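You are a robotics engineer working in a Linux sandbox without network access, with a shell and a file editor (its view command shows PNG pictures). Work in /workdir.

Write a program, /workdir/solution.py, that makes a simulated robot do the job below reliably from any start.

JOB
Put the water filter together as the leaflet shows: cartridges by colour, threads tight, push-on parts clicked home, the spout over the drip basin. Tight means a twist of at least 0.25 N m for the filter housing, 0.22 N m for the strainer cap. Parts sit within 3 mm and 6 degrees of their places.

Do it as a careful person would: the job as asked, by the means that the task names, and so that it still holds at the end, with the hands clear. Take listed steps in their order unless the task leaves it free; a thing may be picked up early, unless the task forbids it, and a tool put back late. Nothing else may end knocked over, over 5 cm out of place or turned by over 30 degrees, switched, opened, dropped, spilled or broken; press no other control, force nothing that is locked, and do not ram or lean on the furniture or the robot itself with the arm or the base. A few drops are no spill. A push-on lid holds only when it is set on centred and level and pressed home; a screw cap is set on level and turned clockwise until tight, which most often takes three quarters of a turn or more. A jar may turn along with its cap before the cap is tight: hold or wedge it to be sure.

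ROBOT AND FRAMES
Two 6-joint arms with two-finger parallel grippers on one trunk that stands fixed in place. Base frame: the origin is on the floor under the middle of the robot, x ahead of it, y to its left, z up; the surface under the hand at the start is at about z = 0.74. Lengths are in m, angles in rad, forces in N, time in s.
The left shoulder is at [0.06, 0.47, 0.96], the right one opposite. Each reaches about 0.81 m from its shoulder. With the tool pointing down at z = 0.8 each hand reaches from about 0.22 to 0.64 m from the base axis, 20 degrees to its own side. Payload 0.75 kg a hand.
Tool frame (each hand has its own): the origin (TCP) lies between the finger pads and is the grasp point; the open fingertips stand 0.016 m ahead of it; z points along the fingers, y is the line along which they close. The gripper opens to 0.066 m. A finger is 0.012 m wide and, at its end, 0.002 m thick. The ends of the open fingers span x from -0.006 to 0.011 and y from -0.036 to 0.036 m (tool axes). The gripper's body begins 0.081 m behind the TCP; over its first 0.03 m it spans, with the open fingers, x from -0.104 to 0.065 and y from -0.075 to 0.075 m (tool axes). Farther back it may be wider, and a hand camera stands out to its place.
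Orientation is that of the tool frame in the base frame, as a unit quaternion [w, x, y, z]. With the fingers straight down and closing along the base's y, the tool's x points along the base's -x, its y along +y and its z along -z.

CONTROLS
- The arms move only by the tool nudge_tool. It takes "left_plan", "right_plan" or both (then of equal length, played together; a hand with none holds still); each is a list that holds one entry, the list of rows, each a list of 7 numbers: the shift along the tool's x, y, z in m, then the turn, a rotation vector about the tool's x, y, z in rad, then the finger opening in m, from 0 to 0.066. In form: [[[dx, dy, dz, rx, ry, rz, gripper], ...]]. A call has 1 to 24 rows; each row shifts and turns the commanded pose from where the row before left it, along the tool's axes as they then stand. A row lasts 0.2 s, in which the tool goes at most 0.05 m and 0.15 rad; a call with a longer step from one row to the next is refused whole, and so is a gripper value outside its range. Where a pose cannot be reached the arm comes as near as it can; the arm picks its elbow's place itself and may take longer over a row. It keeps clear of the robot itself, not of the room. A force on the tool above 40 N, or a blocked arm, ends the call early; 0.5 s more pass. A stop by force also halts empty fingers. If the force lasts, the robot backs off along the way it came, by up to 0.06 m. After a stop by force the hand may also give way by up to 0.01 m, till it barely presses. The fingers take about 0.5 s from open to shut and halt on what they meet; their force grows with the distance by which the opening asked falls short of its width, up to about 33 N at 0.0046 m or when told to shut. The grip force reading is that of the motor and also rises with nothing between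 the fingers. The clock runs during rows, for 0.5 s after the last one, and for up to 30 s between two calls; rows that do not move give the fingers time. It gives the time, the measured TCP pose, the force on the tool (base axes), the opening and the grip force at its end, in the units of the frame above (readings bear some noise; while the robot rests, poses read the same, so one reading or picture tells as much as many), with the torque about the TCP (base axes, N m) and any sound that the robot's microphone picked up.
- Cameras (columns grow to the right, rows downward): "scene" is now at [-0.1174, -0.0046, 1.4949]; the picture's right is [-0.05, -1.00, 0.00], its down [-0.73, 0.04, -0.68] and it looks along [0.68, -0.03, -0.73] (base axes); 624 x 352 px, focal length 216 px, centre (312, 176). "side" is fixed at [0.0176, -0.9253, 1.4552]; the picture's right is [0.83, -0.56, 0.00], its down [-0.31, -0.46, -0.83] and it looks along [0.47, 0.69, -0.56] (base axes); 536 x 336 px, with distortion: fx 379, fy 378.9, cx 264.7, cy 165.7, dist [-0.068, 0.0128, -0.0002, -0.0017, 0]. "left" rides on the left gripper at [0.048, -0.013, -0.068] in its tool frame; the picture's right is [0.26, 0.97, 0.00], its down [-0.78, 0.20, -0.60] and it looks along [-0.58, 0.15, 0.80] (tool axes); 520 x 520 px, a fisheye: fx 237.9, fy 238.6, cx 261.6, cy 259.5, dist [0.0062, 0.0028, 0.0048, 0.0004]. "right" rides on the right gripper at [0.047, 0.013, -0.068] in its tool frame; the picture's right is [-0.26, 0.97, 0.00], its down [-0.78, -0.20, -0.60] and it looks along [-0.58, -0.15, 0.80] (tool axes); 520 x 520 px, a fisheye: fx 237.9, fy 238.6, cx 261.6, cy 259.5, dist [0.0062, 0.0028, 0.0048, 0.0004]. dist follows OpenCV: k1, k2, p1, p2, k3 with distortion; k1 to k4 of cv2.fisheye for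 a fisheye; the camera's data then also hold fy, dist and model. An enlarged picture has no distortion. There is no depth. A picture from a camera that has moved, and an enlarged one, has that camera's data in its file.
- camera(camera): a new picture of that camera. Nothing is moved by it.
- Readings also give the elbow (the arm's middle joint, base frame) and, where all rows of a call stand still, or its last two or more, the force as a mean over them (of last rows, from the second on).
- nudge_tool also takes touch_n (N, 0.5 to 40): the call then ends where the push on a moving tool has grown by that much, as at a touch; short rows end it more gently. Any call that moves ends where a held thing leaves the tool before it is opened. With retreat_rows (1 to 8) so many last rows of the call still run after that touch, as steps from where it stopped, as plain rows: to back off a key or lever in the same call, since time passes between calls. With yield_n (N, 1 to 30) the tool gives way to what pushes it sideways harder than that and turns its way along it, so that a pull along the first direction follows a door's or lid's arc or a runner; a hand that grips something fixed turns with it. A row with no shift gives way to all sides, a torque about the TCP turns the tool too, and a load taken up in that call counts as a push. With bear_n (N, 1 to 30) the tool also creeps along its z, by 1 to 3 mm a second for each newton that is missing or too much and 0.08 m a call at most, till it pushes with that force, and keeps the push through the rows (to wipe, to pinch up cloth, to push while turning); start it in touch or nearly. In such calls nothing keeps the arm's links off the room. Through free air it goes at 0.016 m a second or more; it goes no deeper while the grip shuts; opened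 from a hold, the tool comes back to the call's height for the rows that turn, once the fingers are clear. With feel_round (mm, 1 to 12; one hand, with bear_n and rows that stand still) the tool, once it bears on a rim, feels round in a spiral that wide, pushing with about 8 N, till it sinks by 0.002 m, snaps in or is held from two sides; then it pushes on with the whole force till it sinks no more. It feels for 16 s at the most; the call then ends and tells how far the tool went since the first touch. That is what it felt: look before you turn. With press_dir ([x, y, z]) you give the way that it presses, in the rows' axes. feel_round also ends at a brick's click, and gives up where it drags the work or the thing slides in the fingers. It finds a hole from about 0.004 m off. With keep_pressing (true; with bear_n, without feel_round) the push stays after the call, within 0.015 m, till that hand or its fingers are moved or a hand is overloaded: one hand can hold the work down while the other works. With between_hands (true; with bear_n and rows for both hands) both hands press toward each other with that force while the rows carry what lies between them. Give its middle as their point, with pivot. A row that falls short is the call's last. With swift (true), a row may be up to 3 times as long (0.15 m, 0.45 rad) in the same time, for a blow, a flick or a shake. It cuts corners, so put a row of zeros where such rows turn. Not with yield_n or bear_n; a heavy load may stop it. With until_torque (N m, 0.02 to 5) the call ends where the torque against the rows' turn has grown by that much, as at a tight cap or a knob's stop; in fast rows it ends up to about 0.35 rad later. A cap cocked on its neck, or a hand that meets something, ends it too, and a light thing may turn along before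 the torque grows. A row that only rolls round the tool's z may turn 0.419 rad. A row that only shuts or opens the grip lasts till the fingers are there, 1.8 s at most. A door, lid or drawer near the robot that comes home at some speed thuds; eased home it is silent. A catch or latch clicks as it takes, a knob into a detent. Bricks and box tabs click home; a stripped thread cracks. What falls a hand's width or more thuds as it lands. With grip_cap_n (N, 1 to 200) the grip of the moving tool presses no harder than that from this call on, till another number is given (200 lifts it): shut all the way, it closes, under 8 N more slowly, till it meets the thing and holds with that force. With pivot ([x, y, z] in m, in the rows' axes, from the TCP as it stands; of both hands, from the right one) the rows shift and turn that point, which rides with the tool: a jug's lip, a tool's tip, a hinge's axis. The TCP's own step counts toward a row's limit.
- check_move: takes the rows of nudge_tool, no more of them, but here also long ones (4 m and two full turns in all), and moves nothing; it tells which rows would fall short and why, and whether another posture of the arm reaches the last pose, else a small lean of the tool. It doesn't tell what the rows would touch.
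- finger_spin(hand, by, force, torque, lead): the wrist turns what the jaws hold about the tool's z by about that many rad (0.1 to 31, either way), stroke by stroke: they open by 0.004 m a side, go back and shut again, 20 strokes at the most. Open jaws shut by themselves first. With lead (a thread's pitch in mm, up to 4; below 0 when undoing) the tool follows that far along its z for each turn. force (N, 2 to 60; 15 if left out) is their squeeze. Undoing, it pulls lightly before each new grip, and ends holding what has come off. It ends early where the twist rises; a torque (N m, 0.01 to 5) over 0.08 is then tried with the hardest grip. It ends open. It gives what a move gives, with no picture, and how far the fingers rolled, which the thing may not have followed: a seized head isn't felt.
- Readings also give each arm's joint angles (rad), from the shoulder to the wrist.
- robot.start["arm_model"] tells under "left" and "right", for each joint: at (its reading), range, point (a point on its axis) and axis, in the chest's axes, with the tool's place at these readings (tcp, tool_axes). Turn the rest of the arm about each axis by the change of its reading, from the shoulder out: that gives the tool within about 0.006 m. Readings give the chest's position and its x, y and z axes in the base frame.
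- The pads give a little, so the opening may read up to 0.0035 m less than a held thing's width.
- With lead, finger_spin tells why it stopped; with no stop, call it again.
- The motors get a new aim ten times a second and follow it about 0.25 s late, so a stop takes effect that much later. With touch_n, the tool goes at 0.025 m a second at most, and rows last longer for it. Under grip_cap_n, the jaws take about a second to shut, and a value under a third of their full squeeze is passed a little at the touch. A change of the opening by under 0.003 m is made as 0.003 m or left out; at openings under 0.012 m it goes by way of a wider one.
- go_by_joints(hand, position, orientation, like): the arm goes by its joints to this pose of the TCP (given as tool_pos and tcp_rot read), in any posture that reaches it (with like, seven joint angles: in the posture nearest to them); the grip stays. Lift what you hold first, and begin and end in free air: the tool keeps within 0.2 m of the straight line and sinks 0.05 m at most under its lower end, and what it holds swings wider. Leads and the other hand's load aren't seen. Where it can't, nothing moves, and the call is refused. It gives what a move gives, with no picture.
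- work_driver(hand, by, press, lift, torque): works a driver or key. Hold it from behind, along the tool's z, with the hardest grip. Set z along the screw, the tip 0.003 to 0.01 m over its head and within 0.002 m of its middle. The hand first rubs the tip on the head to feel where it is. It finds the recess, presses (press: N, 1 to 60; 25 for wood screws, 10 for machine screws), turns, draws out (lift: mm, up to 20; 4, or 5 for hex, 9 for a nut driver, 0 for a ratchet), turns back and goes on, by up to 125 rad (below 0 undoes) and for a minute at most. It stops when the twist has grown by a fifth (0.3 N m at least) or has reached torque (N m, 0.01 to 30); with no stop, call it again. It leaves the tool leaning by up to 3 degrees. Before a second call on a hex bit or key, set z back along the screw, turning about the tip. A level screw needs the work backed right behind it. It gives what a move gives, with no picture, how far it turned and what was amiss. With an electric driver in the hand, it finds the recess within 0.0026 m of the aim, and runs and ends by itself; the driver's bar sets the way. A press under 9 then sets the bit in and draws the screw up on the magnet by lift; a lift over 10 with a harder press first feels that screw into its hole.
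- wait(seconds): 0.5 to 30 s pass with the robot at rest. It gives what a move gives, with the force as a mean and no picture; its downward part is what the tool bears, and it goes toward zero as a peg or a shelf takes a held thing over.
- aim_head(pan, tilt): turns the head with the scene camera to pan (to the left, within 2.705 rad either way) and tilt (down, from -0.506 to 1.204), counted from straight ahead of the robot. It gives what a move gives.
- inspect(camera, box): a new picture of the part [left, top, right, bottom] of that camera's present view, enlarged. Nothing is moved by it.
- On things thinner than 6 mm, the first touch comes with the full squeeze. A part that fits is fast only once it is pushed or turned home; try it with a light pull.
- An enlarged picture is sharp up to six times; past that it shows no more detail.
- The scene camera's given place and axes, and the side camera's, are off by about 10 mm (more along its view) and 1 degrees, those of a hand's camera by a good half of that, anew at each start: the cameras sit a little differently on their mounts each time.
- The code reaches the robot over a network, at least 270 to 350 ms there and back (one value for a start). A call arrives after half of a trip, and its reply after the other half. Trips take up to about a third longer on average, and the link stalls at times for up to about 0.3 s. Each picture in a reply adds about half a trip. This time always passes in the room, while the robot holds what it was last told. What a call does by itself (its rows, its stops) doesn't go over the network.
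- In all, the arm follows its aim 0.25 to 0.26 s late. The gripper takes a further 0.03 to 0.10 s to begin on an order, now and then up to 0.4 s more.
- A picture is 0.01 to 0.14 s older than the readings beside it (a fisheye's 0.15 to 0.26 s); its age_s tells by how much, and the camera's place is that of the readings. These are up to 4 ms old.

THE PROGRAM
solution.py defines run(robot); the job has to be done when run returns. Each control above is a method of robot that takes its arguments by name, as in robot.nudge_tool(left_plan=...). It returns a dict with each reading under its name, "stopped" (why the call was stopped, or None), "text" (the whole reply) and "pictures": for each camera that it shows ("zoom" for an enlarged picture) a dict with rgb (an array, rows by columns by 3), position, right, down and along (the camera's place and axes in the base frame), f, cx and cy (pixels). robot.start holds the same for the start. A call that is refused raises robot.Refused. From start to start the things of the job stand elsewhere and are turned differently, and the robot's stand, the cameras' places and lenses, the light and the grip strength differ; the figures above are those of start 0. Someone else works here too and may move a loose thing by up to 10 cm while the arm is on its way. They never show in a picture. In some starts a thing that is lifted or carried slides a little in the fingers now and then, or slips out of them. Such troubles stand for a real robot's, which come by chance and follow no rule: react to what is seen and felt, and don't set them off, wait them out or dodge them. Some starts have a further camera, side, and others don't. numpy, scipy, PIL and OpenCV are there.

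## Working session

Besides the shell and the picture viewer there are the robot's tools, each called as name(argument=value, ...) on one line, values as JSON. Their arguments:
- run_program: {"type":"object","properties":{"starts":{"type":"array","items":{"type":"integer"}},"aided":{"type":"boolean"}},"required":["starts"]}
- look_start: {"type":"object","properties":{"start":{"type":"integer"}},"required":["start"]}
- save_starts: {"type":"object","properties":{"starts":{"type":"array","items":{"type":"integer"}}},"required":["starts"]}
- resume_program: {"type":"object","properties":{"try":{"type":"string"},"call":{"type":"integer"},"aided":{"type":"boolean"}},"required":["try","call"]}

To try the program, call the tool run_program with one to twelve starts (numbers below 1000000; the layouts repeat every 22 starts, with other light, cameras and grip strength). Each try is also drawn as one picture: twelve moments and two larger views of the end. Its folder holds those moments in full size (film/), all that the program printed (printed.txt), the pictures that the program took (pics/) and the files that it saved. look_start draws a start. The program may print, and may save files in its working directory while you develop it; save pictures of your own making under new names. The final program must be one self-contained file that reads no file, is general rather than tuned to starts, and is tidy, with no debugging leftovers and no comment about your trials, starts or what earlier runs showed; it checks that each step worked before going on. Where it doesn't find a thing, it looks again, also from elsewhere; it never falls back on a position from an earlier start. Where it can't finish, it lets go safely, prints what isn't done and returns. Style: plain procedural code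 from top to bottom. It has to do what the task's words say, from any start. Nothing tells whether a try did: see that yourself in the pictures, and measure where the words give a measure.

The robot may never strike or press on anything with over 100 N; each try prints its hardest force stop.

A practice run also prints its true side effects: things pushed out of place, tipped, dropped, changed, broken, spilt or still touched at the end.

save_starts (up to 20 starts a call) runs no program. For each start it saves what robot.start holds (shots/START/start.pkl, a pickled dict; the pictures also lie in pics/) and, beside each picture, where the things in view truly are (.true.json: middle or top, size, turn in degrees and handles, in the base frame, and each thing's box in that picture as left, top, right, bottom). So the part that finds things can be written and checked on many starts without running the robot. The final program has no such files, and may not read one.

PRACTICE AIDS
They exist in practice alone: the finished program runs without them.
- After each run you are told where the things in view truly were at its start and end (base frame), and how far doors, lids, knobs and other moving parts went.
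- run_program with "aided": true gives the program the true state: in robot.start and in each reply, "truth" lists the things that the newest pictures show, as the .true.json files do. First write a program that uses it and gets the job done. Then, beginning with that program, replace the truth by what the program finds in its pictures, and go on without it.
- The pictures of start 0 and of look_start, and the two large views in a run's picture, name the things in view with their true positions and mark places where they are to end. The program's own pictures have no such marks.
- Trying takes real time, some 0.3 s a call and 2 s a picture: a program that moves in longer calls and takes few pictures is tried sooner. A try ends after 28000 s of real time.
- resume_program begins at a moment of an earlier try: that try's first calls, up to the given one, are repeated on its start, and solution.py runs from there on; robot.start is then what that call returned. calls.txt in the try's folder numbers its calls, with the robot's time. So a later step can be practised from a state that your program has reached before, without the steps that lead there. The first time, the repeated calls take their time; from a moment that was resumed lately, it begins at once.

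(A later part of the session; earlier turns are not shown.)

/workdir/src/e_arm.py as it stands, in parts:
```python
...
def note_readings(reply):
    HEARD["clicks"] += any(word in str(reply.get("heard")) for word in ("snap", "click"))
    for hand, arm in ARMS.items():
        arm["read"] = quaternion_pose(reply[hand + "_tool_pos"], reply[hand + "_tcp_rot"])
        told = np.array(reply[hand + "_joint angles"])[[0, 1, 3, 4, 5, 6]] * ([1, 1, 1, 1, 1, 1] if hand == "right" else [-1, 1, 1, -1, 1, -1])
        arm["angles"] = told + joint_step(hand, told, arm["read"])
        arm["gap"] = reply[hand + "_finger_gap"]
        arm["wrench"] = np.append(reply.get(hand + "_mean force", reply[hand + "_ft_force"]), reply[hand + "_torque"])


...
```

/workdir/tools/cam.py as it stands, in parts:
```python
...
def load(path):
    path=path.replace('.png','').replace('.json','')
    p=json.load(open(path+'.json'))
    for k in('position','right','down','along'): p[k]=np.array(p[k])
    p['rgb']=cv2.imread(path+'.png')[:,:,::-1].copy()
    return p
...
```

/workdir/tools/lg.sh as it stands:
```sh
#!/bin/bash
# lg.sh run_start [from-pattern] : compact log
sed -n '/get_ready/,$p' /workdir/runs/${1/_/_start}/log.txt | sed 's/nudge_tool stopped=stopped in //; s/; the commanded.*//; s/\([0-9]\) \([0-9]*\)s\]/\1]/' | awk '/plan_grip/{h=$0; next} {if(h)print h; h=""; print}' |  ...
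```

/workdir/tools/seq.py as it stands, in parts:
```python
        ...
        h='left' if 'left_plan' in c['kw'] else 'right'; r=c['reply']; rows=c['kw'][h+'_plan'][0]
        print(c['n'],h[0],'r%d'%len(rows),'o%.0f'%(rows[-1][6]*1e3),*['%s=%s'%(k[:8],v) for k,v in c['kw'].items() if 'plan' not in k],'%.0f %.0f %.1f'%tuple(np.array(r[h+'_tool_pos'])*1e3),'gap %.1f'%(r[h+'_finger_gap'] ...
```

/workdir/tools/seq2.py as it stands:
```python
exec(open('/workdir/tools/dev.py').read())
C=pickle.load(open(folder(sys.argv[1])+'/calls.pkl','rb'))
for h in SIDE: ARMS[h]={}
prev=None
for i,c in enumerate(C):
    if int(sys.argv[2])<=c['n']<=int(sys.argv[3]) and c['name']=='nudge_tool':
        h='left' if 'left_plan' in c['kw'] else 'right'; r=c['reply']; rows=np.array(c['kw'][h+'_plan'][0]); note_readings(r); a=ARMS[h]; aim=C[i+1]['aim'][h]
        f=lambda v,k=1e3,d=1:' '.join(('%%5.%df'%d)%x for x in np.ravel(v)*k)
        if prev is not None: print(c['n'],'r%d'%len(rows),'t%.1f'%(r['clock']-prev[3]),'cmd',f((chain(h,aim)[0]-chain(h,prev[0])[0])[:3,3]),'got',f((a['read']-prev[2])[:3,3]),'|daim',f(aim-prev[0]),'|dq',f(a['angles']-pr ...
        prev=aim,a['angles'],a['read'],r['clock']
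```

```bash
cd /workdir; tools/lg.sh 023_70 170 | grep -v "plan_grip ring\|UNSEEN\|mount_part.*True" | sed -n '8,200p'
```

```text
[99] slide HELD BACK (-0.4 -3.4 5.3)
[108] lower 15/4 c6 30.1 of 15 from (4.6 0.9 30.2) rim (4.8 0.9) end (4.9 0.9) true 558 115 776 t0 y84
[118] lower 15/4 c3 30.1 of 15 from (2.9 0.9 30.2) rim (3.1 0.9) end (3.2 0.9) true 558 115 776 t0 y84
[128] lower 15/3 c3 30.0 of 15 from (3.7 0.9 30.1) rim (4.0 0.9) end (4.0 0.9) true 558 115 776 t0 y84
[138] lower 15/4 c3 30.0 of 15 from (3.8 1.8 30.1) rim (4.0 1.8) end (4.2 1.6) true 558 115 776 t0 y84
[148] lower 15/4 c3 29.9 of 15 from (4.0 -0.1 30.1) rim (4.3 -0.1) end (4.3 -0.1) true 558 115 776 t0 y84
[181] lower 15/4 c12 15.2 of 15 from (5.9 0.6 30.0) rim (8.7 0.8) end (8.8 0.7) true 558 115 776 t0 y84
[183] slide HELD BACK (-1.8 0.9 -15.6)
[185] slide HELD BACK (-7.3 -1.9 -9.9)
[187] see_base (-6.4 3.2 0.5) (0.1 0.1 1.7)
[189] slide HELD BACK (-6.1 1.9 -16.9)
[194] slide HELD BACK (-5.9 1.7 -16.3)
[199] slide HELD BACK (-6.9 1.9 -16.5)
[202] see_base (-5.2 2.0 0.4) (0.0 0.1 1.3)
[205] lower 13/8 c21 14.7 of 15 from (4.2 1.3 14.8) rim (4.2 1.3) end (4.4 1.3) true 530 124 776 t0 y89
[207] slide HELD BACK (-5.7 1.5 -16.1)
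[212] slide HELD BACK (-7.1 1.6 -16.1)
[215] see_base (-5.5 2.1 0.3) (0.1 0.1 1.5)
[217] slide HELD BACK (-6.3 1.0 -15.7)
[222] slide HELD BACK (-6.8 1.1 -15.7)
[225] see_base (-4.9 1.5 0.3) (0.0 0.1 1.3)
[228] lower 13/14 c20 15.3 of 15 from (5.9 2.6 15.5) rim (5.9 2.6) end (5.9 2.6) true 505 129 776 t0 y94
[230] slide HELD BACK (-7.1 1.1 -15.6)
[233] see_base (-5.5 1.9 0.6) (0.0 0.1 1.3)
[235] slide HELD BACK (-6.6 1.1 -15.5)
[238] see_base (-5.0 1.2 0.4) (0.0 0.1 1.2)
[240] slide HELD BACK (-7.0 0.6 -15.3)
[243] see_base (-5.0 1.4 0.4) (0.0 0.2 1.3)
[245] slide HELD BACK (-6.6 0.6 -15.1)
[248] see_base (-5.1 1.0 0.5) (0.0 0.2 1.3)
[251] lower 13/21 c20 15.7 of 15 from (4.0 1.4 15.8) rim (4.1 1.4) end (4.1 1.4) true 477 133 776 t0 y99
[253] slide HELD BACK (-7.0 0.8 -14.8)
[256] see_base (-5.0 1.2 0.3) (0.0 0.2 1.3)
[258] slide HELD BACK (-7.0 0.1 -14.7)
[261] see_base (-5.2 0.9 0.2) (0.0 0.2 1.2)
[263] slide HELD BACK (-6.8 0.3 -14.4)
[266] see_base (-5.4 1.1 0.4) (0.0 0.2 1.3)
[268] slide HELD BACK (-6.6 0.3 -14.2)
[274] lower 13/28 c20 16.7 of 15 from (4.8 2.0 16.6) rim (4.9 2.0) end (4.9 2.1) true 450 134 776 t0 y104
[276] slide HELD BACK (-6.6 -0.3 -14.0)
[279] see_base (-5.2 0.9 0.2) (0.0 0.2 1.3)
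[281] slide HELD BACK (-7.3 -0.1 -13.6)
[284] see_base (-5.3 0.6 0.4) (0.0 0.2 1.3)
[286] slide HELD BACK (-5.9 -0.3 -13.8)
[289] see_base (-5.0 0.3 0.4) (-0.0 0.3 1.1)
[291] slide HELD BACK (-6.7 0.1 -13.7)
[294] see_base (-5.1 1.1 0.4) (-0.0 0.3 1.3)
[297] lower 13/36 c20 17.5 of 15 from (3.2 4.1 17.4) rim (3.2 4.1) end (3.0 4.0) true 423 134 776 t0 y109
[299] slide HELD BACK (-5.9 0.2 -13.5)
[304] slide HELD BACK (-6.3 -0.2 -13.3)
[307] see_base (-5.2 0.8 0.5) (-0.0 0.3 1.2)
[309] slide HELD BACK (-6.0 -0.1 -13.0)
[314] slide HELD BACK (-6.2 -0.3 -12.7)
[324] lower 13/42 c20 18.4 of 15 from (3.2 3.6 18.3) rim (3.3 3.7) end (3.6 3.8) true 398 134 776 t0 y114
[326] slide HELD BACK (-5.5 0.5 -12.7)
[329] see_base (-6.1 3.5 0.4) (-0.0 0.3 1.3)
[331] slide HELD BACK (-5.0 -0.8 -12.3)
[336] slide HELD BACK (-5.2 -0.1 -12.2)
[341] slide HELD BACK (-5.5 -0.5 -12.0)
[351] lower 13/49 c20 19.2 of 15 from (5.5 3.8 19.2) rim (5.6 3.9) end (5.6 3.7) true 374 135 776 t0 y118
[355] see_base (-4.4 3.0 2.2) (0.3 0.6 0.8)
[360] lower 13/51 c4 16.9 of 15 from (0.3 3.9 19.3) rim (0.2 4.3) end (0.2 4.3) true 369 138 776 t0 y118
[364] see_base (-1.6 2.9 7.2) (1.3 1.3 0.1)
[372] lower 13/53 c4 10.2 of 15 from (3.9 5.5 19.5) rim (1.6 4.0) end (1.0 3.9) true 365 141 776 t0 y119
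[376] see_base (-1.6 5.5 13.7) (2.9 2.4 0.1)
[380] see_base NONE
[380] line_up NONE
   [382] row 13 (left hand): the held thing left the tool
[384] still_held LOST
[384] put_down None
[392] survey 17s ring(398 227 776) housing(306 -20 770)t88
[392] find_again ring (398 227 776)
[395] seated True (0.4 -0.4 0.2) tilt 0.0 turn -137.0 true 394 224 776 t0 y107
[405] take True gap 27.5 true 449 -395 798 t0 y-81
[422] lower 45/-14 c3 14.0 of 15 from (3.5 3.6 24.5) rim (1.5 -0.1) end (1.5 -0.4) true 430 148 789 t3 y167
[439] lower 48/-14 c7 2.9 of 15 from (3.2 4.4 25.5) rim (-0.1 -0.3) end (0.8 -0.6) true 430 147 778 t1 y166
[444] seated True (0.7 -0.5 0.2) tilt 0.0 turn 130.0 true 430 147 776 t0 y166
[452] take True gap 27.8 true 441 -319 799 t0 y-81
[470] lower 29/1 c3 14.1 of 15 from (3.2 3.6 26.5) rim (0.6 -0.5) end (1.1 -0.2) true 466 70 790 t2 y-3
[474] see_grip (-0.3 -0.2 -0.0)(0.0 3.1 -0.1)
[486] lower 32/1 c7 3.5 of 15 from (2.6 3.6 22.8) rim (0.1 -0.2) end (1.0 -0.5) true 466 70 779 t0 y-4
[491] seated True (0.8 -0.5 0.2) tilt 0.0 turn -60.1 true 466 69 776 t0 y-3
[491] plan_grip sediment (576 280 784) left w35 0/54 via None c0.0
[523] lower 0/138 c6 0.2 of 20 from (1.3 4.7 37.2) rim (0.1 -0.8) end (0.3 0.2) true 393 223 833 t0 y-98
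[528] seated True (-0.1 -0.4 0.0) tilt 0.4 turn 50.2 true 393 224 833 t0 y-98
[528] plan_grip carbon (526 419 784) left w35 0/58 via None c0.0
[555] lower 0/71 c6 0.4 of 20 from (3.2 3.8 37.5) rim (-1.0 -0.3) end (0.5 -0.2) true 429 146 833 t0 y-82
[560] seated True (-0.1 -0.2 -0.3) tilt 0.2 turn 70.2 true 429 147 833 t0 y-82
[560] plan_grip membrane (510 324 784) left w35 7/18 via None c0.0
[591] lower 6/6 c6 -0.2 of 20 from (2.8 4.8 38.5) rim (0.4 -1.1) end (0.1 0.0) true 464 70 833 t0 y31
[596] seated True (-0.7 0.1 0.5) tilt 0.4 turn 60.3 true 464 70 833 t0 y31
[596] plan_grip housing (306 -20 770)t88 right w55 1/65 via (300 -330 769)t90 c10.9 6s
[609] take True gap 48.6 true 305 -20 779 t90 y-146
   [612] row 6 (right hand): the force on the tool passed its limit at 48 N (the reading  
[613] slide HELD BACK (1.3 0.3 18.8)
   [614] row 6 (right hand): the force on the tool passed its limit at 48 N (the reading  
[618] put_down (301 -330 769)t90
[618] plan_grip housing (301 -330 769)t90 right w38 37/-130 via None c4.7
[646] lower 52/15 c3 1.7 of 2 from (3.6 5.1 20.9) rim (0.6 0.2) end (0.0 -0.8) true 431 148 852 t1 y-138
[651] seated True (-0.1 -1.1 0.1) tilt 0.3 turn -50.6 true 429 147 852 t0 y-138
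[651] widest_swing left w38 n18 7/75..7/-67
[708] screwed_down 7.9 after 143:11 143:12 144:14 143:18 143:15 143:13 143:18 78!:-92 2!:-15 base (-130.3 118.7) 24.6 true 430 146 843 t0 y-139
[708] plan_grip housing (295 99 769)t89 left w38 24/152 via None c6.5
[711] locate False (295 99 769)t89 -> None
[711] take False gap 65.9 true 202 143 768 t90 y0
[720] survey 11s housingNone
[742] find_again housing (778 146 771)t88
[742] plan_grip housing (778 146 771)t88 NONE
[742] mount_part housing False =====
end [744] 1365s cpu 252
```

```bash
cd /workdir; tools/lg.sh 023_73 170 | grep -v "plan_grip ring\|UNSEEN\|mount_part.*True" | sed -n '6,200p'; echo; tools/lg.sh 023_77 170 | grep -v "plan_grip ring\|UNSEEN\|mount_part.*True" | sed -n '5,200p'
```

```text
[101] lower 14/4 c3 5.4 of 15 from (2.3 4.0 22.3) rim (1.7 -0.4) end (1.0 -0.5) true 560 114 783 t14 y4
[106] seated True (-0.6 0.1 0.1) tilt 0.0 turn -99.7 true 558 115 776 t0 y3
[119] take True gap 27.6 true 387 -447 797 t1 y-87
[129] see_grip (3.3 -0.1 -1.2)(0.3 1.9 -0.5)
[140] lower 39/4 c6 13.5 of 15 from (1.1 6.0 20.6) rim (1.1 -0.5) end (1.5 -0.6) true 562 32 790 t4 y172
[144] see_grip (-0.0 -0.0 0.0)(0.2 5.9 -0.5)
[160] lower 45/4 c10 1.2 of 15 from (3.7 3.0 28.0) rim (-1.3 -0.6) end (-1.0 -0.9) true 559 29 778 t1 y172
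[165] seated True (0.7 -0.2 0.2) tilt 0.0 turn 99.6 true 560 30 776 t0 y172
   [173] row 7 (right hand): the held thing left the tool
[175] slide HELD BACK (1.5 0.3 2.4)
[175] still_held LOST
[175] take False gap 0.0 true 389 -374 759 t0 y-85
[183] survey 3s ring(383 -379 761)
[183] find_again ring (383 -379 761)
[190] take True gap 28.0 true 391 -375 799 t1 y-86
[200] see_grip (-1.8 -0.2 1.8)(0.0 0.2 -0.1)
   [208] row 4 (right hand): the held thing left the tool
[210] slide HELD BACK (2.1 0.7 9.0)
[211] still_held LOST
[211] line_up NONE
[220] survey 4s ring(562 -64 776)
[220] find_again ring (562 -64 776)
[224] seated True (-0.8 -0.3 -0.1) tilt 0.0 turn -80.5 true 559 -56 776 t0 y-14
[224] plan_grip sediment (477 218 784) left w36 22/21 via None c0.3
[254] lower 22/4 c6 0.6 of 20 from (2.5 5.4 37.4) rim (-0.6 -0.6) end (0.9 -0.9) true 559 114 833 t0 y-95
[259] seated True (-0.2 -0.5 0.3) tilt 0.7 turn 20.8 true 559 114 833 t0 y-95
[259] plan_grip carbon (708 245 784) left w36 37/0 via None c1.3
[287] lower 37/20 c3 0.8 of 20 from (3.9 5.7 40.4) rim (0.2 -0.7) end (1.4 -1.1) true 559 29 833 t0 y-80
[292] seated True (-0.0 0.3 0.4) tilt 0.5 turn 0.2 true 560 30 833 t0 y-80
[292] plan_grip membrane (554 255 784) left w36 52/-86 via None c5.9
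[317] lower 52/25 c3 5.1 of 20 from (3.6 3.1 37.3) rim (0.2 -0.3) end (1.1 -0.7) true 560 -56 837 t1 y133
[319] push 12 F (3 -6 13) moved (-2.1 -0.3 -4.4)
[324] seated True (0.1 0.6 0.1) tilt 1.2 turn -90.3 true 559 -55 833 t0 y133
[324] plan_grip housing (370 267 768)t90 left w38 30/-66 via None c6.1
   [335] row 7 (left hand): the held thing left the tool
[337] slide HELD BACK (2.1 -1.6 3.9)
[337] still_held LOST
[337] take False gap 0.0 true 378 271 769 t90 y1
[345] survey 7s housing(387 268 766)t90
[345] find_again housing (387 268 766)t90
[345] plan_grip housing (387 268 766)t90 left w38 30/-67 via None c6.3
[348] locate True (387 268 766)t90 -> (378 265 769)t89
[361] see_base NONE
[361] line_up NONE
[369] put_down (363 -180 805)
[369] plan_grip housing (363 -180 805) left w38 45/5 via None c2.3
[399] lower 45/11 c3 1.0 of 2 from (1.7 5.7 19.5) rim (-0.1 -1.9) end (0.0 -1.6) true 560 29 852 t0 y-155
[404] seated True (-0.7 0.4 -0.2) tilt 0.1 turn 9.0 true 560 29 852 t0 y-155
[404] widest_swing left w38 n12 44/47..44/-48
[476] screwed_down 8.6 after 96:10 97:15 96:14 96:17 97:16 97:14 96:14 97:14 96:12 97:15 96:11 45!:-45 1!:-46 base (0.2 0.9) -0.0 true 560 29 843 t0 y-161
[476] plan_grip housing (399 462 770)t90 left w38 35/44 via None c7.8 7s
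[490] see_grip (-0.1 0.2 2.8)(-0.0 2.3 -0.0)
[512] lower 57/55 c3 1.5 of 2 from (1.1 5.1 20.8) rim (-1.0 -0.2) end (0.0 0.6) true 560 114 852 t0 y-143
[517] seated True (-0.5 -0.5 1.1) tilt 0.2 turn -39.8 true 560 114 852 t0 y-143
[517] widest_swing left w38 n8 14/34..14/-29
[623] screwed_down 8.3 after 63:16 64:13 63:13 63:14 63:13 63:12 63:12 63:14 63:15 63:15 63:16 63:14 63:13 63:13 63:11 64:17 63:53 3!:-54 2!:-55 base (-0.6 0.1) -0.4 true
[623] plan_grip housing (782 280 769)t90 left w38 50/14 via (330 120 769)t90 c19.8
[627] locate False (782 280 769)t90 -> (840 275 767)t89
[627] take False gap 66.0 true 837 286 769 t90 y-12
[627] plan_grip housing (840 275 767)t89 NONE
[627] mount_part housing False =====
end [629] 1258s cpu 163

[79] take True gap 27.4 true 272 -95 781 t0 y-56
   [86] row 1 (left hand): the held thing left the tool
[88] slide HELD BACK (-5.9 -1.4 8.4)
[88] still_held LOST
[88] line_up NONE
[97] survey 3s ring(562 122 776)
[97] find_again ring (562 122 776)
[100] seated True (0.9 -0.2 0.3) tilt 0.0 turn -100.1 true 560 115 776 t0 y-5
[110] take True gap 28.1 true 374 -249 798 t0 y-86
[134] lower 37/4 c6 4.2 of 15 from (1.0 4.7 23.8) rim (-0.0 0.2) end (0.6 -0.8) true 560 31 781 t0 y160
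[139] seated True (0.6 0.3 0.5) tilt 0.0 turn 110.2 true 560 31 776 t0 y160
[148] take True gap 27.8 true 371 -172 799 t0 y-85
[157] see_grip (-2.3 -0.6 0.8)(-0.0 -0.0 0.0)
[169] lower 22/0 c6 1.3 of 15 from (0.2 3.9 21.5) rim (-2.4 1.7) end (0.2 0.1) true 559 -54 778 t0 y-39
[174] seated True (0.6 0.7 0.4) tilt 0.0 turn -49.9 true 560 -54 776 t0 y-39
[174] plan_grip sediment (568 294 784) left w36 22/0 via None c0.3
[202] lower 22/4 c3 0.7 of 20 from (3.9 4.0 40.1) rim (0.2 -0.9) end (0.6 -0.8) true 559 114 833 t0 y-169
[207] seated True (0.1 -0.7 0.1) tilt 0.5 turn 9.9 true 559 114 833 t0 y-169
[207] plan_grip carbon (403 381 784) left w36 29/-54 via None c2.0
[239] lower 29/1 c6 7.9 of 20 from (1.8 3.5 38.1) rim (0.9 -0.7) end (0.9 -0.7) true 559 29 840 t0 y-84
[241] push 12 F (-2 3 11) moved (-1.2 1.4 -7.2)
[246] seated True (-0.4 -0.2 0.0) tilt 0.3 turn -30.0 true 559 30 833 t0 y-84
[246] plan_grip membrane (632 242 783) left w36 52/-58 via None c6.2
[258] see_grip (3.7 1.7 4.9)(-1.0 -6.7 3.3)
[258] line_up NONE
[267] put_down (271 -120 784)
[267] plan_grip membrane (271 -120 784) right w36 29/50 via None c1.2
[303] lower 30/0 c9 18.9 of 20 from (1.4 4.1 36.8) rim (-0.3 -1.3) end (0.4 -1.5) true 569 -49 852 t28 y160
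[321] lower 30/0 c4 3.2 of 20 from (4.6 3.7 40.7) rim (1.9 -0.8) end (2.1 -3.2) true 571 -49 836 t28 y159
[323] push 12 F (-6 -6 14) moved (-1.2 -1.4 -1.3)
[328] seated False None true 653 -136 758 t90 y-30
[336] survey 7s membrane(656 -130 757)t90
[336] find_again membrane (656 -130 757)t90
[336] plan_grip membrane (656 -130 757)t90 NONE 10s
[336] mount_part membrane False =====
end [336] 657s cpu 107
```

```bash
cd /workdir; cat > tools/moves.py <<'E'
import pickle,sys,numpy as np
# moves.py RUN name : when things of that name were seen to have moved (aided runs)
C=pickle.load(open('/workdir/runs/'+sys.argv[1].replace('_','_start')+'/calls.pkl','rb'))
seen=[]
for c in C:
    for t in c['reply'].get('truth') or []:
        if sys.argv[2] in t['name']:
            p=np.array(t['centre'])
            near=[s for s in seen if np.linalg.norm(s[0]-p)<float(sys.argv[3] if len(sys.argv)>3 else 0.004)]
            if near: near[0][2]=c['n']
            elif p[2]<0.775 or len(sys.argv)>4: seen.append([p,c['n'],c['n'],t['tilt'],t['yaw']])
for s in seen: print(np.round(s[0]*1e3).astype(int),'calls',s[1],s[2],'t%d y%d'%(s[3],s[4]))
E
python3 tools/moves.py 023_73 housing; echo; python3 tools/moves.py 023_70 housing; python3 tools/seq2.py 023_70 604 615
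```

```text
[389 465 769] calls 1 484 t90 y-169
[772 290 769] calls 1 624 t90 y95
[362 270 769] calls 1 334 t90 y90
[378 271 769] calls 335 354 t90 y1
[837 286 769] calls 625 629 t90 y-12

[366   8 769] calls 1 238 t90 y18
[723 356 769] calls 1 744 t90 y-72
[293  96 769] calls 1 239 t90 y157
[348   2 769] calls 239 239 t90 y-164
[340   0 769] calls 240 284 t90 y-164
[264 109 769] calls 240 240 t90 y156
[260 111 769] calls 241 290 t90 y156
[335  -2 768] calls 285 289 t90 y-157
[331  -5 768] calls 290 302 t90 y-155
[229 124 769] calls 291 340 t90 y156
[325  -9 768] calls 303 307 t90 y-153
[321 -11 768] calls 308 324 t90 y-152
[316 -14 768] calls 325 329 t90 y-150
[313 -17 768] calls 330 339 t90 y-148
[308 -20 768] calls 340 608 t90 y-146
[216 130 768] calls 341 381 t90 y-21
[202 143 769] calls 382 744 t90 y0
[ 301 -327  768] calls 612 624 t90 y179
605 r6 t2.0 cmd  -1.5  -3.5 -38.1 got  -1.9  -4.2 -37.1 |daim  -0.6  60.3  24.1  -0.1 -71.4   1.0 |dq   0.5  63.1  15.6  -2.8 -58.5   5.1 |F    -3    -5     2
606 r3 t1.5 cmd   2.3   6.0   4.2 got   2.3   5.3   2.1 |daim   0.0   0.0 -15.4   2.7  -5.4  -4.9 |dq  -0.3  -0.6  -6.6   1.7 -16.8  -1.0 |F    -1    -3     1
607 r2 t1.1 cmd  -1.1  -2.5  -0.5 got  -1.3  -2.1  -0.2 |daim   0.0   0.7   0.0   0.0  13.0  -0.3 |dq  -0.3   2.6  -4.7   2.8  18.0  -5.5 |F    -4    -9     2
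608 r2 t1.5 cmd   0.0   0.0   0.0 got  -0.1   0.4  -0.1 |daim   0.0   0.0   0.0   0.0   0.0   0.0 |dq   0.5   1.2  -2.1   0.0   0.9   0.5 |F    -2    -5     2
609 r7 t2.7 cmd   1.4   4.3  54.2 got  -0.4   1.3  38.4 |daim   0.2 -91.6 -21.7   3.3  84.3  -4.8 |dq   0.2 -63.2 -19.9   5.4  82.9  -8.1 |F     0     0    -5
610 r17 t4.6 cmd  12.7 -312.4 -14.3 got  12.1 -304.1   4.2 |daim -513.4 -605.2 1110.3   8.8 -497.4 119.4 |dq -505.9 -622.7 1097.3   5.7 -494.4 113.1 |F     5     4    -4
612 r6 t2.3 cmd  -3.4  -1.8 -38.4 got  -0.2   0.1 -14.2 |daim   0.9 123.0  16.6   0.1 -117.2   3.7 |dq   1.3  41.4  13.1  -2.8 -60.8   9.7 |F     0     1     2
614 r11 t2.9 cmd   2.8   3.1  -8.1 got  -0.1   0.0   0.1 |daim   3.9  28.8  -0.3  -3.9 -46.5  -1.7 |dq   0.2  -0.5   0.3   0.0   0.2   0.1 |F    -0     2     2
```

View /workdir/runs/023_start73/film.png

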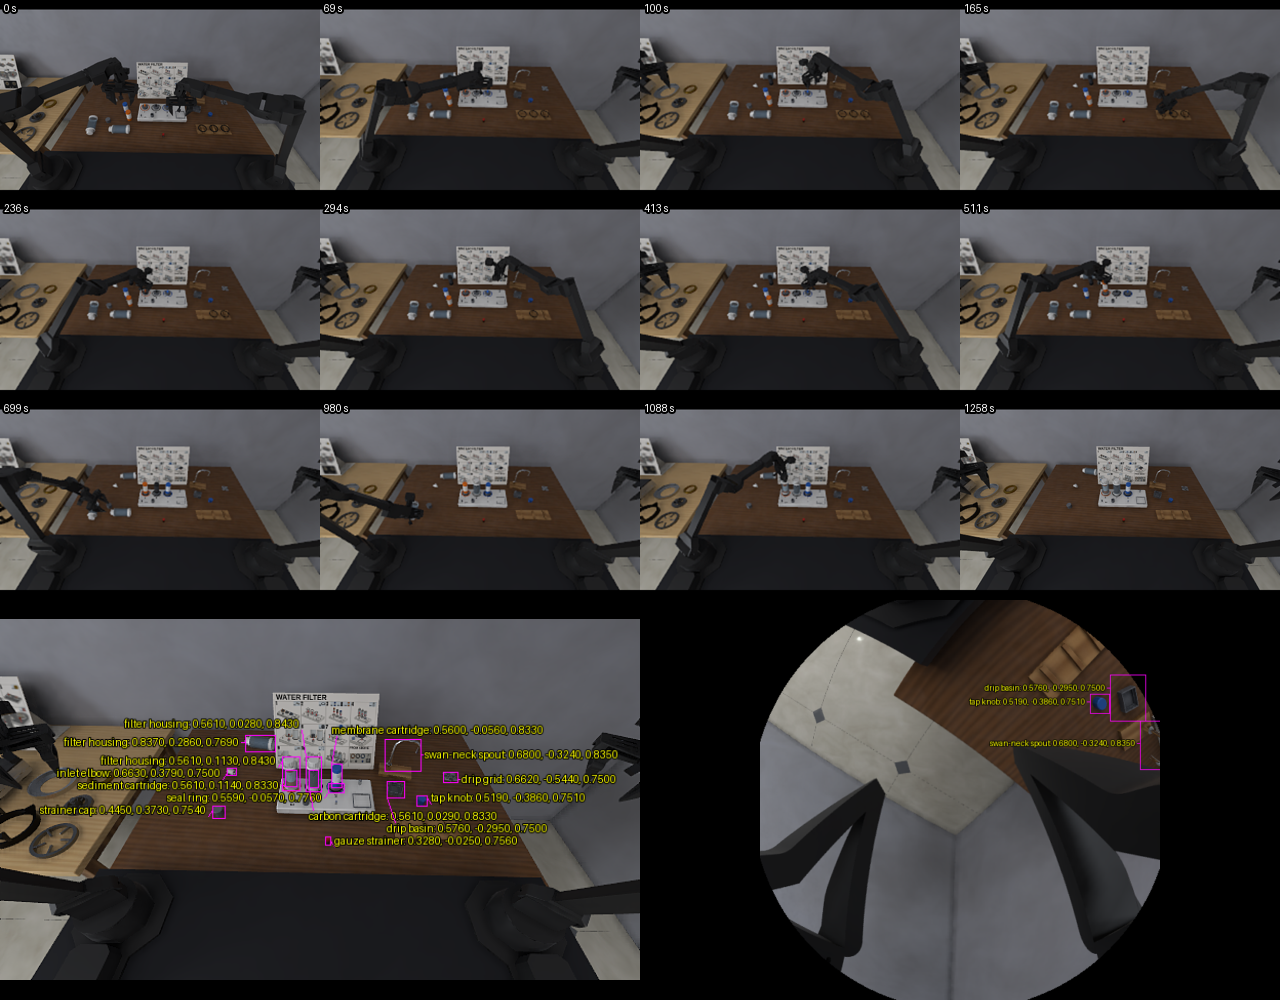

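```bash
cd /workdir; python3 - <<'E'
import pickle,numpy as np
C=pickle.load(open('runs/023_start73/calls.pkl','rb'))
for c in C:
    if 620<=c['n']<=627:
        r=c['reply']
        print(c['n'],c['name'],r.get('clock'),r.get('left_tool_pos'),r.get('left_ft_force'),len(c['kw'].get('left_plan',[[]])[0]),[(np.round(t['centre'],3).tolist(),t['yaw'],t['tilt']) for t in r.get('truth') or [] if 'housing' in t['name'] and t['centre'][0]>0.7], r.get('heard'))
C=pickle.load(open('runs/023_start70/calls.pkl','rb'))
for c in C:
    if 610<=c['n']<=615:
        r=c['reply']
        print(c['n'],c['name'],r.get('right_tool_pos'),r.get('right_joint angles'),r.get('right_ft_force'),r.get('stopped'),[(np.round(t['centre'],3).tolist(),t['yaw'],t['tilt']) for t in r.get('truth') or [] if 'housing' in t['name'] and t['centre'][1]<-0.1], r.get('heard'))
E
ls runs/023_start73/pics | tail -8; cat tools/pics.py
```

```text
620 nudge_tool 1229.9 [0.5592, 0.1157, 0.9087] [-0.7, 0.9, -0.9] 2 [([0.772, 0.29, 0.769], 95.0, 90)] None
621 nudge_tool 1232.0 [0.5451, 0.1181, 0.9591] [0.3, 1.3, -5.2] 6 [([0.772, 0.29, 0.769], 95.0, 90)] None
622 camera None None None 0 [([0.772, 0.29, 0.769], 95.0, 90)] None
623 inspect None None None 0 [([0.772, 0.29, 0.769], 95.0, 90)] None
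624 nudge_tool 1243.0 [0.7072, 0.3712, 0.8435] [2.6, -0.1, 2.8] 24 [([0.772, 0.29, 0.769], 95.0, 90)] None
625 nudge_tool 1245.1 [0.7297, 0.3524, 0.8103] [1.3, -0.9, 2.3] 6 [([0.837, 0.286, 0.769], -12.0, 90)] None
626 camera None None None 0 [([0.837, 0.286, 0.769], -12.0, 90)] None
627 inspect None None None 0 [([0.837, 0.286, 0.769], -12.0, 90)] None
610 nudge_tool [0.3004, -0.299, 0.8114] [0.623, 0.15, 0.0, 2.328, -0.012, 0.628, -0.986] [4.6, 3.6, -4.5] None [([0.301, -0.326, 0.782], -180.0, 89)] None
611 camera None None None None [([0.301, -0.326, 0.782], -180.0, 89)] None
612 nudge_tool [0.3002, -0.2989, 0.7972] [0.623, 0.192, 0.0, 2.342, -0.014, 0.567, -0.977] [0.1, 0.6, 1.9] stopped in row 6 (right hand): the force on the tool passed its limit at 48 N (the readings are from after the stop); the commanded pose is now the measured one [([0.301, -0.327, 0.768], 179.0, 90)] None
613 go_by_joints [0.3001, -0.299, 0.7973] [0.623, 0.192, 0.0, 2.342, -0.014, 0.569, -0.977] [-1.8, 0.6, -0.5] None [([0.301, -0.327, 0.768], 179.0, 90)] None
614 nudge_tool [0.3001, -0.2989, 0.7973] [0.623, 0.192, 0.0, 2.342, -0.014, 0.567, -0.979] [-0.4, 1.5, 1.6] stopped in row 6 (right hand): the force on the tool passed its limit at 48 N (the readings are from after the stop); the commanded pose is now the measured one [([0.301, -0.327, 0.768], 179.0, 90)] None
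615 go_by_joints [0.3001, -0.299, 0.7973] [0.623, 0.192, 0.0, 2.342, -0.012, 0.569, -0.979] [-2.4, -1.0, -0.7] None [([0.301, -0.327, 0.768], 179.0, 90)] None
673_left.json
673_left.png
674_zoom.json
674_zoom.png
677_left.json
677_left.png
678_zoom.json
678_zoom.png
import sys,glob,cv2,numpy as np
sys.path.insert(0,'/workdir/tools'); from picmap import pic_of
# pics.py size cols run_start:call ...
S=int(sys.argv[1]); ims=[]
for a in sys.argv[3:]:
    r,ns=a.split(':')
    for n in ns.split(','):
        f=pic_of(r,n); im=cv2.imread(f)
        if im.shape[0]==im.shape[1]: im=im[::-1,::-1]
        im=cv2.convertScaleAbs(cv2.resize(im,None,fx=S/max(im.shape),fy=S/max(im.shape),interpolation=cv2.INTER_AREA),alpha=1.3); cv2.putText(im,'%s:%s'%(r,n),(3,14),0,0.45,(0,255,255),1,cv2.LINE_AA); ims.append(im)
c=int(sys.argv[2]); W=np.zeros((S*((len(ims)+c-1)//c),S*c,3),np.uint8)
for k,i in enumerate(ims): W[k//c*S:k//c*S+i.shape[0],k%c*S:k%c*S+i.shape[1]]=i
cv2.imwrite('/workdir/view/a.png',W)
```

```bash
cd /workdir; cat > tools/held.py <<'E'
import pickle,sys,numpy as np
from scipy.spatial.transform import Rotation
# held.py RUN name from to : truth of the nearest such thing in the tool frame, printed when it changes
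C=pickle.load(open('/workdir/runs/'+sys.argv[1].replace('_','_start')+'/calls.pkl','rb')); last=None
for c in C:
    r=c['reply']
    if int(sys.argv[3])<=c['n']<=int(sys.argv[4]) and c['name']=='nudge_tool':
        h='left' if 'left_plan' in c['kw'] else 'right'; p=np.array(r[h+'_tool_pos']); R=Rotation.from_quat(np.roll(r[h+'_tcp_rot'],-1)).as_matrix()
        ts=[t for t in r.get('truth') or [] if sys.argv[2] in t['name']]
        if not ts: continue
        t=min(ts,key=lambda t:np.linalg.norm(t['centre']-p)); loc=R.T@(t['centre']-p)*1e3
        now=np.array([*loc,r[h+'_finger_gap']*1e3,t['tilt']])
        if last is None or abs(now-last).max()>2.5: print(c['n'],h[0],'r%d'%len(c['kw'][h+'_plan'][0]),'z%d'%(p[2]*1e3),'in tool',np.round(loc),'gap %.1f F%.0f tilt %d'%(now[3],r[h+'_grasp_force'],t['tilt']),r['stopped'] or ''); last=now
E
python3 tools/held.py 023_77 membrane 250 325; echo; python3 tools/held.py 023_70 housing 605 612; echo;  python3 tools/held.py 023_73 housing 330 362; echo; python3 tools/held.py 023_70 ring 70 110; grep -n "call \(25[5-9]\|28[0-9]\) " runs/023_start77/fitlog.txt | cut -c1-130; python3 tools/pics.py 500 3 023_73:626,627 023_77:257,281,282 023_73:360
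```

```text
250 l r3 z843 in tool [32. -1. 59.] gap 53.6 F0 tilt 0 
251 l r6 z824 in tool [32. -3. 25.] gap 53.6 F0 tilt 0 
252 l r2 z824 in tool [32. -2. 26.] gap 34.0 F28 tilt 1 
253 l r7 z862 in tool [36.  1. 31.] gap 34.0 F28 tilt 7 
254 l r24 z1017 in tool [30.  3. 26.] gap 34.0 F28 tilt 8 
255 l r12 z911 in tool [30. -2. 25.] gap 34.0 F28 tilt 6 
260 l r24 z964 in tool [33.  4. 28.] gap 34.0 F28 tilt 8 
261 l r10 z866 in tool [34.  2. 29.] gap 34.0 F28 tilt 1 
266 l r2 z828 in tool [34.  2. 29.] gap 54.0 F0 tilt 0 
267 l r6 z868 in tool [38.  1. 84.] gap 54.0 F0 tilt 0 
268 l r24 z1083 in tool [ 211. -625.  371.] gap 54.0 F0 tilt 0 
269 l r5 z1103 in tool [ 428. -610.  319.] gap 54.0 F0 tilt 0 
271 r r24 z890 in tool [-10.  35. 129.] gap 65.9 F0 tilt 0 
272 r r5 z860 in tool [18. -2. 77.] gap 65.9 F0 tilt 0 
275 r r3 z844 in tool [17. -5. 59.] gap 54.0 F0 tilt 0 
276 r r6 z814 in tool [19. -4. 24.] gap 54.0 F0 tilt 0 
278 r r2 z815 in tool [20. -4. 25.] gap 33.3 F28 tilt 0 
280 r r24 z915 in tool [13. -5. 34.] gap 33.7 F28 tilt 27 
322 r r11 z869 in tool [11. -6. 33.] gap 33.3 F28 tilt 31 
325 r r2 z869 in tool [  54. -105.   62.] gap 54.4 F0 tilt 77 

605 r r6 z767 in tool [29. -1. -0.] gap 65.9 F0 tilt 90 
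606 r r3 z769 in tool [31.  4.  1.] gap 65.9 F0 tilt 90 
608 r r2 z768 in tool [31.  2.  1.] gap 55.0 F33 tilt 90 
609 r r7 z807 in tool [30.  3. 28.] gap 48.6 F31 tilt 90 

330 l r6 z777 in tool [51. 10. 41.] gap 55.6 F0 tilt 90 
331 l r2 z779 in tool [48. 13. 43.] gap 55.6 F0 tilt 90 
334 l r2 z780 in tool [49. 13. 43.] gap 36.8 F28 tilt 90 
335 l r7 z825 in tool [23. -3. 80.] gap 0.0 F22 tilt 90 stopped in row 7 (left hand): the held thing left the tool; the commanded pose is now the measured one
338 l r16 z1097 in tool [ -13. -191.  330.] gap 65.6 F0 tilt 90 
346 l r17 z825 in tool [49. 20. 98.] gap 65.6 F0 tilt 90 
349 l r3 z810 in tool [48. 12. 79.] gap 55.6 F0 tilt 90 
350 l r6 z778 in tool [51. 11. 42.] gap 55.6 F0 tilt 90 
354 l r2 z779 in tool [50. 11. 44.] gap 36.8 F28 tilt 90 
356 l r24 z1019 in tool [49. -6. 39.] gap 36.4 F28 tilt 21 
357 l r8 z1007 in tool [ 48. -10.  36.] gap 36.4 F28 tilt 2 

71 l r3 z793 in tool [ 6. -0. 52.] gap 65.9 F0 tilt 0 
72 l r6 z762 in tool [ 6. -3. 20.] gap 65.9 F0 tilt 0 
78 l r2 z763 in tool [ 7. -2. 20.] gap 28.2 F6 tilt 0 
86 l r2 z828 in tool [ 6. -3. 17.] gap 28.2 F6 tilt 1 
87 l r6 z817 in tool [ 5. -2. 18.] gap 56.3 F10 tilt 0 
97 l r5 z825 in tool [ 9. -2. 39.] gap 48.6 F0 tilt 21 stopped in row 4 (left hand): the held thing left the tool; the commanded pose is now the measured one
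99 l r3 z825 in tool [18. -1. 46.] gap 12.2 F33 tilt 0 
91:fit 90 call 258 g/see_grip: 4 solids share 0.27 n 448 move [-1.9  0.9 -1.4] [ 0.6  1.  -0.1]
92:fit 91 call 258 g/see_grip: 4 solids share 0.68 n 432 move [-1.7  0.6 -5.7] [ 0.7 -7.4 -1.2]
93:fit 92 call 258 g/see_base: 17 solids share 0.67 n 552 move [-1.3  0.6  1. ] [ 0.1 -0.  -0.3]
98:fit 97 call 283 g/see_grip: 4 solids share 0.19 n 422 move [-0.5 -0.3 -1. ] [-0.4  0.2  0.2]
99:fit 98 call 283 g/see_grip: 4 solids share 0.26 n 406 move [ 1.3 -1.  -2.3] [ 5.8 -4.2  0.3]
100:fit 99 call 283 g/see_base: 17 solids share 0.78 n 1055 move [ 1.  -1.7  1.2] [ 0.2 -0.1  0.5]
101:fit 100 call 286 g/see_grip: 4 solids share 0.19 n 417 move [ 0.3  0.4 -1.3] [ 0.3 -0.4  0. ]
102:fit 101 call 286 g/see_grip: 4 solids share 0.22 n 416 move [-1.7 -1.7 -0.7] [ 6.7 -0.1 -2.2]
103:fit 102 call 286 g/see_base: 17 solids share 0.82 n 1103 move [-0.4 -0.7  1.1] [ 0.2 -0.2  0. ]
104:fit 103 call 289 g/see_grip: 4 solids share 0.16 n 416 move [ 0.   0.6 -1.3] [ 0.3 -0.2 -0.1]
105:fit 104 call 289 g/see_grip: 4 solids share 0.20 n 402 move [ 0.9 -0.5 -2.3] [ 4.3 -5.7  0.9]
106:fit 105 call 289 g/see_base: 17 solids share 0.81 n 1104 move [-0.5 -0.2  1.2] [ 0.2 -0.2 -0. ]Traceback (most recent call last):
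  File "/workdir/tools/pics.py", line 8, in <module>
    f=pic_of(r,n); im=cv2.imread(f)
  File "/workdir/tools/picmap.py", line 8, in pic_of
    def pic_of(r,n): return _picmap(r)[int(n)]
                            ~~~~~~~~~~^^^^^^^^
KeyError: 281
```

```bash
cd /workdir; python3 tools/pics.py 500 3 023_73:626,627,360 023_77:257,282,283; cat src/f_find.py
```

```text
# ---------------------------------------------------------------- finding things by their colours

CLASSES = [name for name in COLOURS if name != "unknown"]


def colour_space(rgb):
    logs = np.log(np.float32(rgb) + 6)
    return np.stack([logs.mean(-1), logs[..., 0] - logs[..., 1], logs[..., 1] - logs[..., 2]], -1)


def balanced(view):
    """A view with its exposure and colour cast set right by the table, or by the white plate where no table shows."""
    pixels = view["image"][view["usable"] > 0][::7]
    tones = colour_space(pixels)
    brown = pixels[(abs(tones[:, 1] - 0.33) < 0.2) & (abs(tones[:, 2] - 0.33) < 0.2)]
    if len(brown) > 0.08 * len(pixels):
        gain = COLOURS["table"] / np.median(brown, 0)
    else:
        gain = COLOURS["white"] / np.percentile(pixels, 80, 0)
    return dict(view, image=np.float32(view["image"] * gain))


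def classify(view):
    """Adds to a balanced view how well each pixel fits each class of colour."""
    tones = colour_space(view["image"])
    fits = []
    for name in CLASSES:
        off = tones - colour_space(COLOURS[name])
        leeway = 0.08 + 0.0014 * np.ptp(COLOURS[name]) + 100 / np.max(COLOURS[name]) ** 2
        fits.append(np.exp(-0.5 * (off[..., 0] / np.where(off[..., 0] > 0, 0.25, 0.4)) ** 2
                           - 0.5 * (off[..., 1] ** 2 + off[..., 2] ** 2) / leeway ** 2))
    fits = np.nan_to_num(np.stack(fits, -1))
    view["fits"] = fits / (fits.max(-1, keepdims=True) + 0.01)
    view["fits"][..., CLASSES.index("chrome")] = 1 - view["fits"][..., CLASSES.index("table")]
    return view


def classes_of(solids):
    return np.array([CLASSES.index(s["colour"]) if s["colour"] in CLASSES else -1 for s in solids] + [-1])


def template(solids, eye, size=26):
    """Points on the visible faces of solids and just beside them: place, class, sign and weight."""
    centre = np.mean([s["T"][:3, 3] for s in solids], 0)
    R = turn_onto(UP, unit(centre - eye))
    corners = (outline(solids, eye)[0] - eye) @ R
    low, high = (corners[:, :2] / corners[:, 2:]).min(0), (corners[:, :2] / corners[:, 2:]).max(0)
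    pitch = np.sqrt(np.prod(high - low)) / size
    grid = np.stack(np.meshgrid(*[np.arange(a - 2 * pitch, b + 2.5 * pitch, pitch) for a, b in zip(low, high)], [1.0]), -1)[:, :, 0]
    rays = unit(grid.reshape(-1, 3)) @ R.T
    depth, index, _ = cast(solids, eye, rays)
    away, (rows, columns) = distance_transform_edt((index < 0).reshape(grid.shape[:2]), return_indices=True)
    away, nearest = away.ravel(), (rows * grid.shape[1] + columns).ravel()
    kinds = classes_of(solids)[index[nearest]]
    keep = (kinds >= 0) & ((away == 0) | (abs(away - 2) < 0.5))
    kinds, inside = kinds[keep], away[keep] == 0
    weight = np.where(inside, np.bincount(kinds, inside)[kinds].clip(1) ** -0.5, 1.0)
    weight = np.where(inside, 0.65 * weight / weight[inside].sum(), 0.35 / max((~inside).sum(), 1))
    return eye + rays[keep] * depth[nearest][keep, None], kinds, inside, weight


def class_fits(view, points, kinds):
    """How well a view fits these classes at these points, and whether it shows the points."""
    pixels = np.rint(project(view, points)).astype(int)
    columns, rows = pixels[..., 0].clip(0, view["usable"].shape[1] - 1), pixels[..., 1].clip(0, view["usable"].shape[0] - 1)
    return view["fits"][rows, columns, kinds], view["usable"][rows, columns] > 0


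def agreement(view, pattern, shifts):
    """How well a template fits a view, from 0 to 1, at each of some shifts."""
    points, kinds, inside, weight = pattern
    fits, shown = class_fits(view, points + shifts[:, None], kinds)
    return np.where(shown, np.where(inside, fits, 1 - fits), np.where(inside, 0.4, 0.8)) @ weight / weight.sum()


def colour_match(view, solids, others):
    """How well the colours of solids fit a view where others leave them in sight, and how much of them only they explain."""
    eye = view["T"][:3, 3]
    points, kinds, inside, weight = template(solids, eye)
    depth, index, _ = cast(others, eye, unit(points - eye))
    fits, shown = class_fits(view, points, kinds)
    shown &= depth > np.linalg.norm(points - eye, axis=1) - 0.012
    behind = classes_of(others)[index]
    explained = class_fits(view, points, behind)[0] * (behind >= 0)
    match = np.average(np.where(inside, fits, np.maximum(1 - fits, explained)), weights=weight * shown * (inside | (behind >= 0)) + 1e-9)
    return match, np.average(fits * shown * (1 - explained), weights=weight * inside)


def grid_of(xs, ys):
    return np.stack(np.meshgrid(xs, ys, [0.0]), -1).reshape(-1, 3)


def search(view, solids, ways, places):
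    """Tries solids in each of some poses at each of some places; gives the best fits, as score and pose, the best first."""
    found = []
    cells = np.floor(places[:, :2] / 0.16) @ [1, 100]
    for cell in np.unique(cells):
        middle = places[cells == cell].mean(0)
        shifts = places[cells == cell] - middle
        for T in ways:
            pattern = template(moved(shifted(T, middle), solids), view["T"][:3, 3])
            few = np.searchsorted(np.cumsum(pattern[3]), (np.arange(24) + 0.5) / 24 * pattern[3].sum())
            likely = shifts[np.argsort(-agreement(view, [column[few] for column in pattern[:3]] + [np.ones(24)], shifts))[:20]]
            scores = agreement(view, pattern, likely)
            found.append((scores.max(), shifted(T, middle + likely[scores.argmax()])))
    return sorted(found, key=lambda option: -option[0])


def verify(view, solids, T, others, tilt=0.01):
    """Lays solids that are about at T on a view's edges. Returns how convincing that is, from 0 to about 1, and their pose.

    Chrome has faint edges and takes on the colours round it, so it is judged by its outline above all.
    """
    chrome = solids[0]["colour"] == "chrome"
    tilt, size = max(tilt, 0.03 * chrome), max(bulk(solid) for solid in solids)
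    reach = int(np.clip((0.008 + 0.1 * size) * view["f"][0] / np.linalg.norm((T - view["T"])[:3, 3]), 6, 32))
    freedom = np.diag([0.004, 0.004, 0.0012 + 0.03 * tilt, tilt, tilt, 0.12])
    motion, share, count, _ = fit([view], moved(T, solids), others, T[:3, 3], freedom, reach)
    match, telling = colour_match(view, moved(motion @ T, solids), others)
    edges = min((share / 0.52) ** 2 if chrome else share / 0.75, 1.1) * min(count / 12, 1)
    return edges * np.clip(2 * match - (0.5 if chrome else 0.8), 0, 1.1) * min(telling / 0.3, 1), motion @ T


def unexplained(view, known):
    """A view with those pixels left out of use that show known solids."""
    usable = view["usable"].copy()
    for solid, kind in zip(known, classes_of(known)):
        points = outline([solid], view["T"][:3, 3])[0]
        points = points[in_view(view, points)]
        if len(points) > 8 and solid["colour"] not in ("table", "wood"):
            hull = cv2.convexHull(np.int32(project(view, points)))
            x, y, width, height = cv2.boundingRect(hull)
            window = np.s_[y:y + height, x:x + width]
            covered = cv2.fillConvexPoly(np.zeros_like(usable[window]), hull - [x, y], 1) > 0
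            usable[window][covered & ((kind < 0) | (view["fits"][window][..., kind] > 0.3))] = 0
    return dict(view, usable=usable)


def spot(view, solids, ways, places, others, tilt=0.01):
    """Where solids most convincingly are, of some poses at some places: how convincing it is, and their pose."""
    found, tried = [(0.0, None)], []
    for score, T in search(unexplained(view, others), solids, ways, places):
        if len(tried) == 8 or score < 0.55:
            break
        if sum(np.linalg.norm((T - other)[:3, 3]) < 0.025 for other in tried) < 4:
            tried.append(T)
            found.append(verify(view, solids, T, others, tilt))
    return max(found, key=lambda option: option[0])
```

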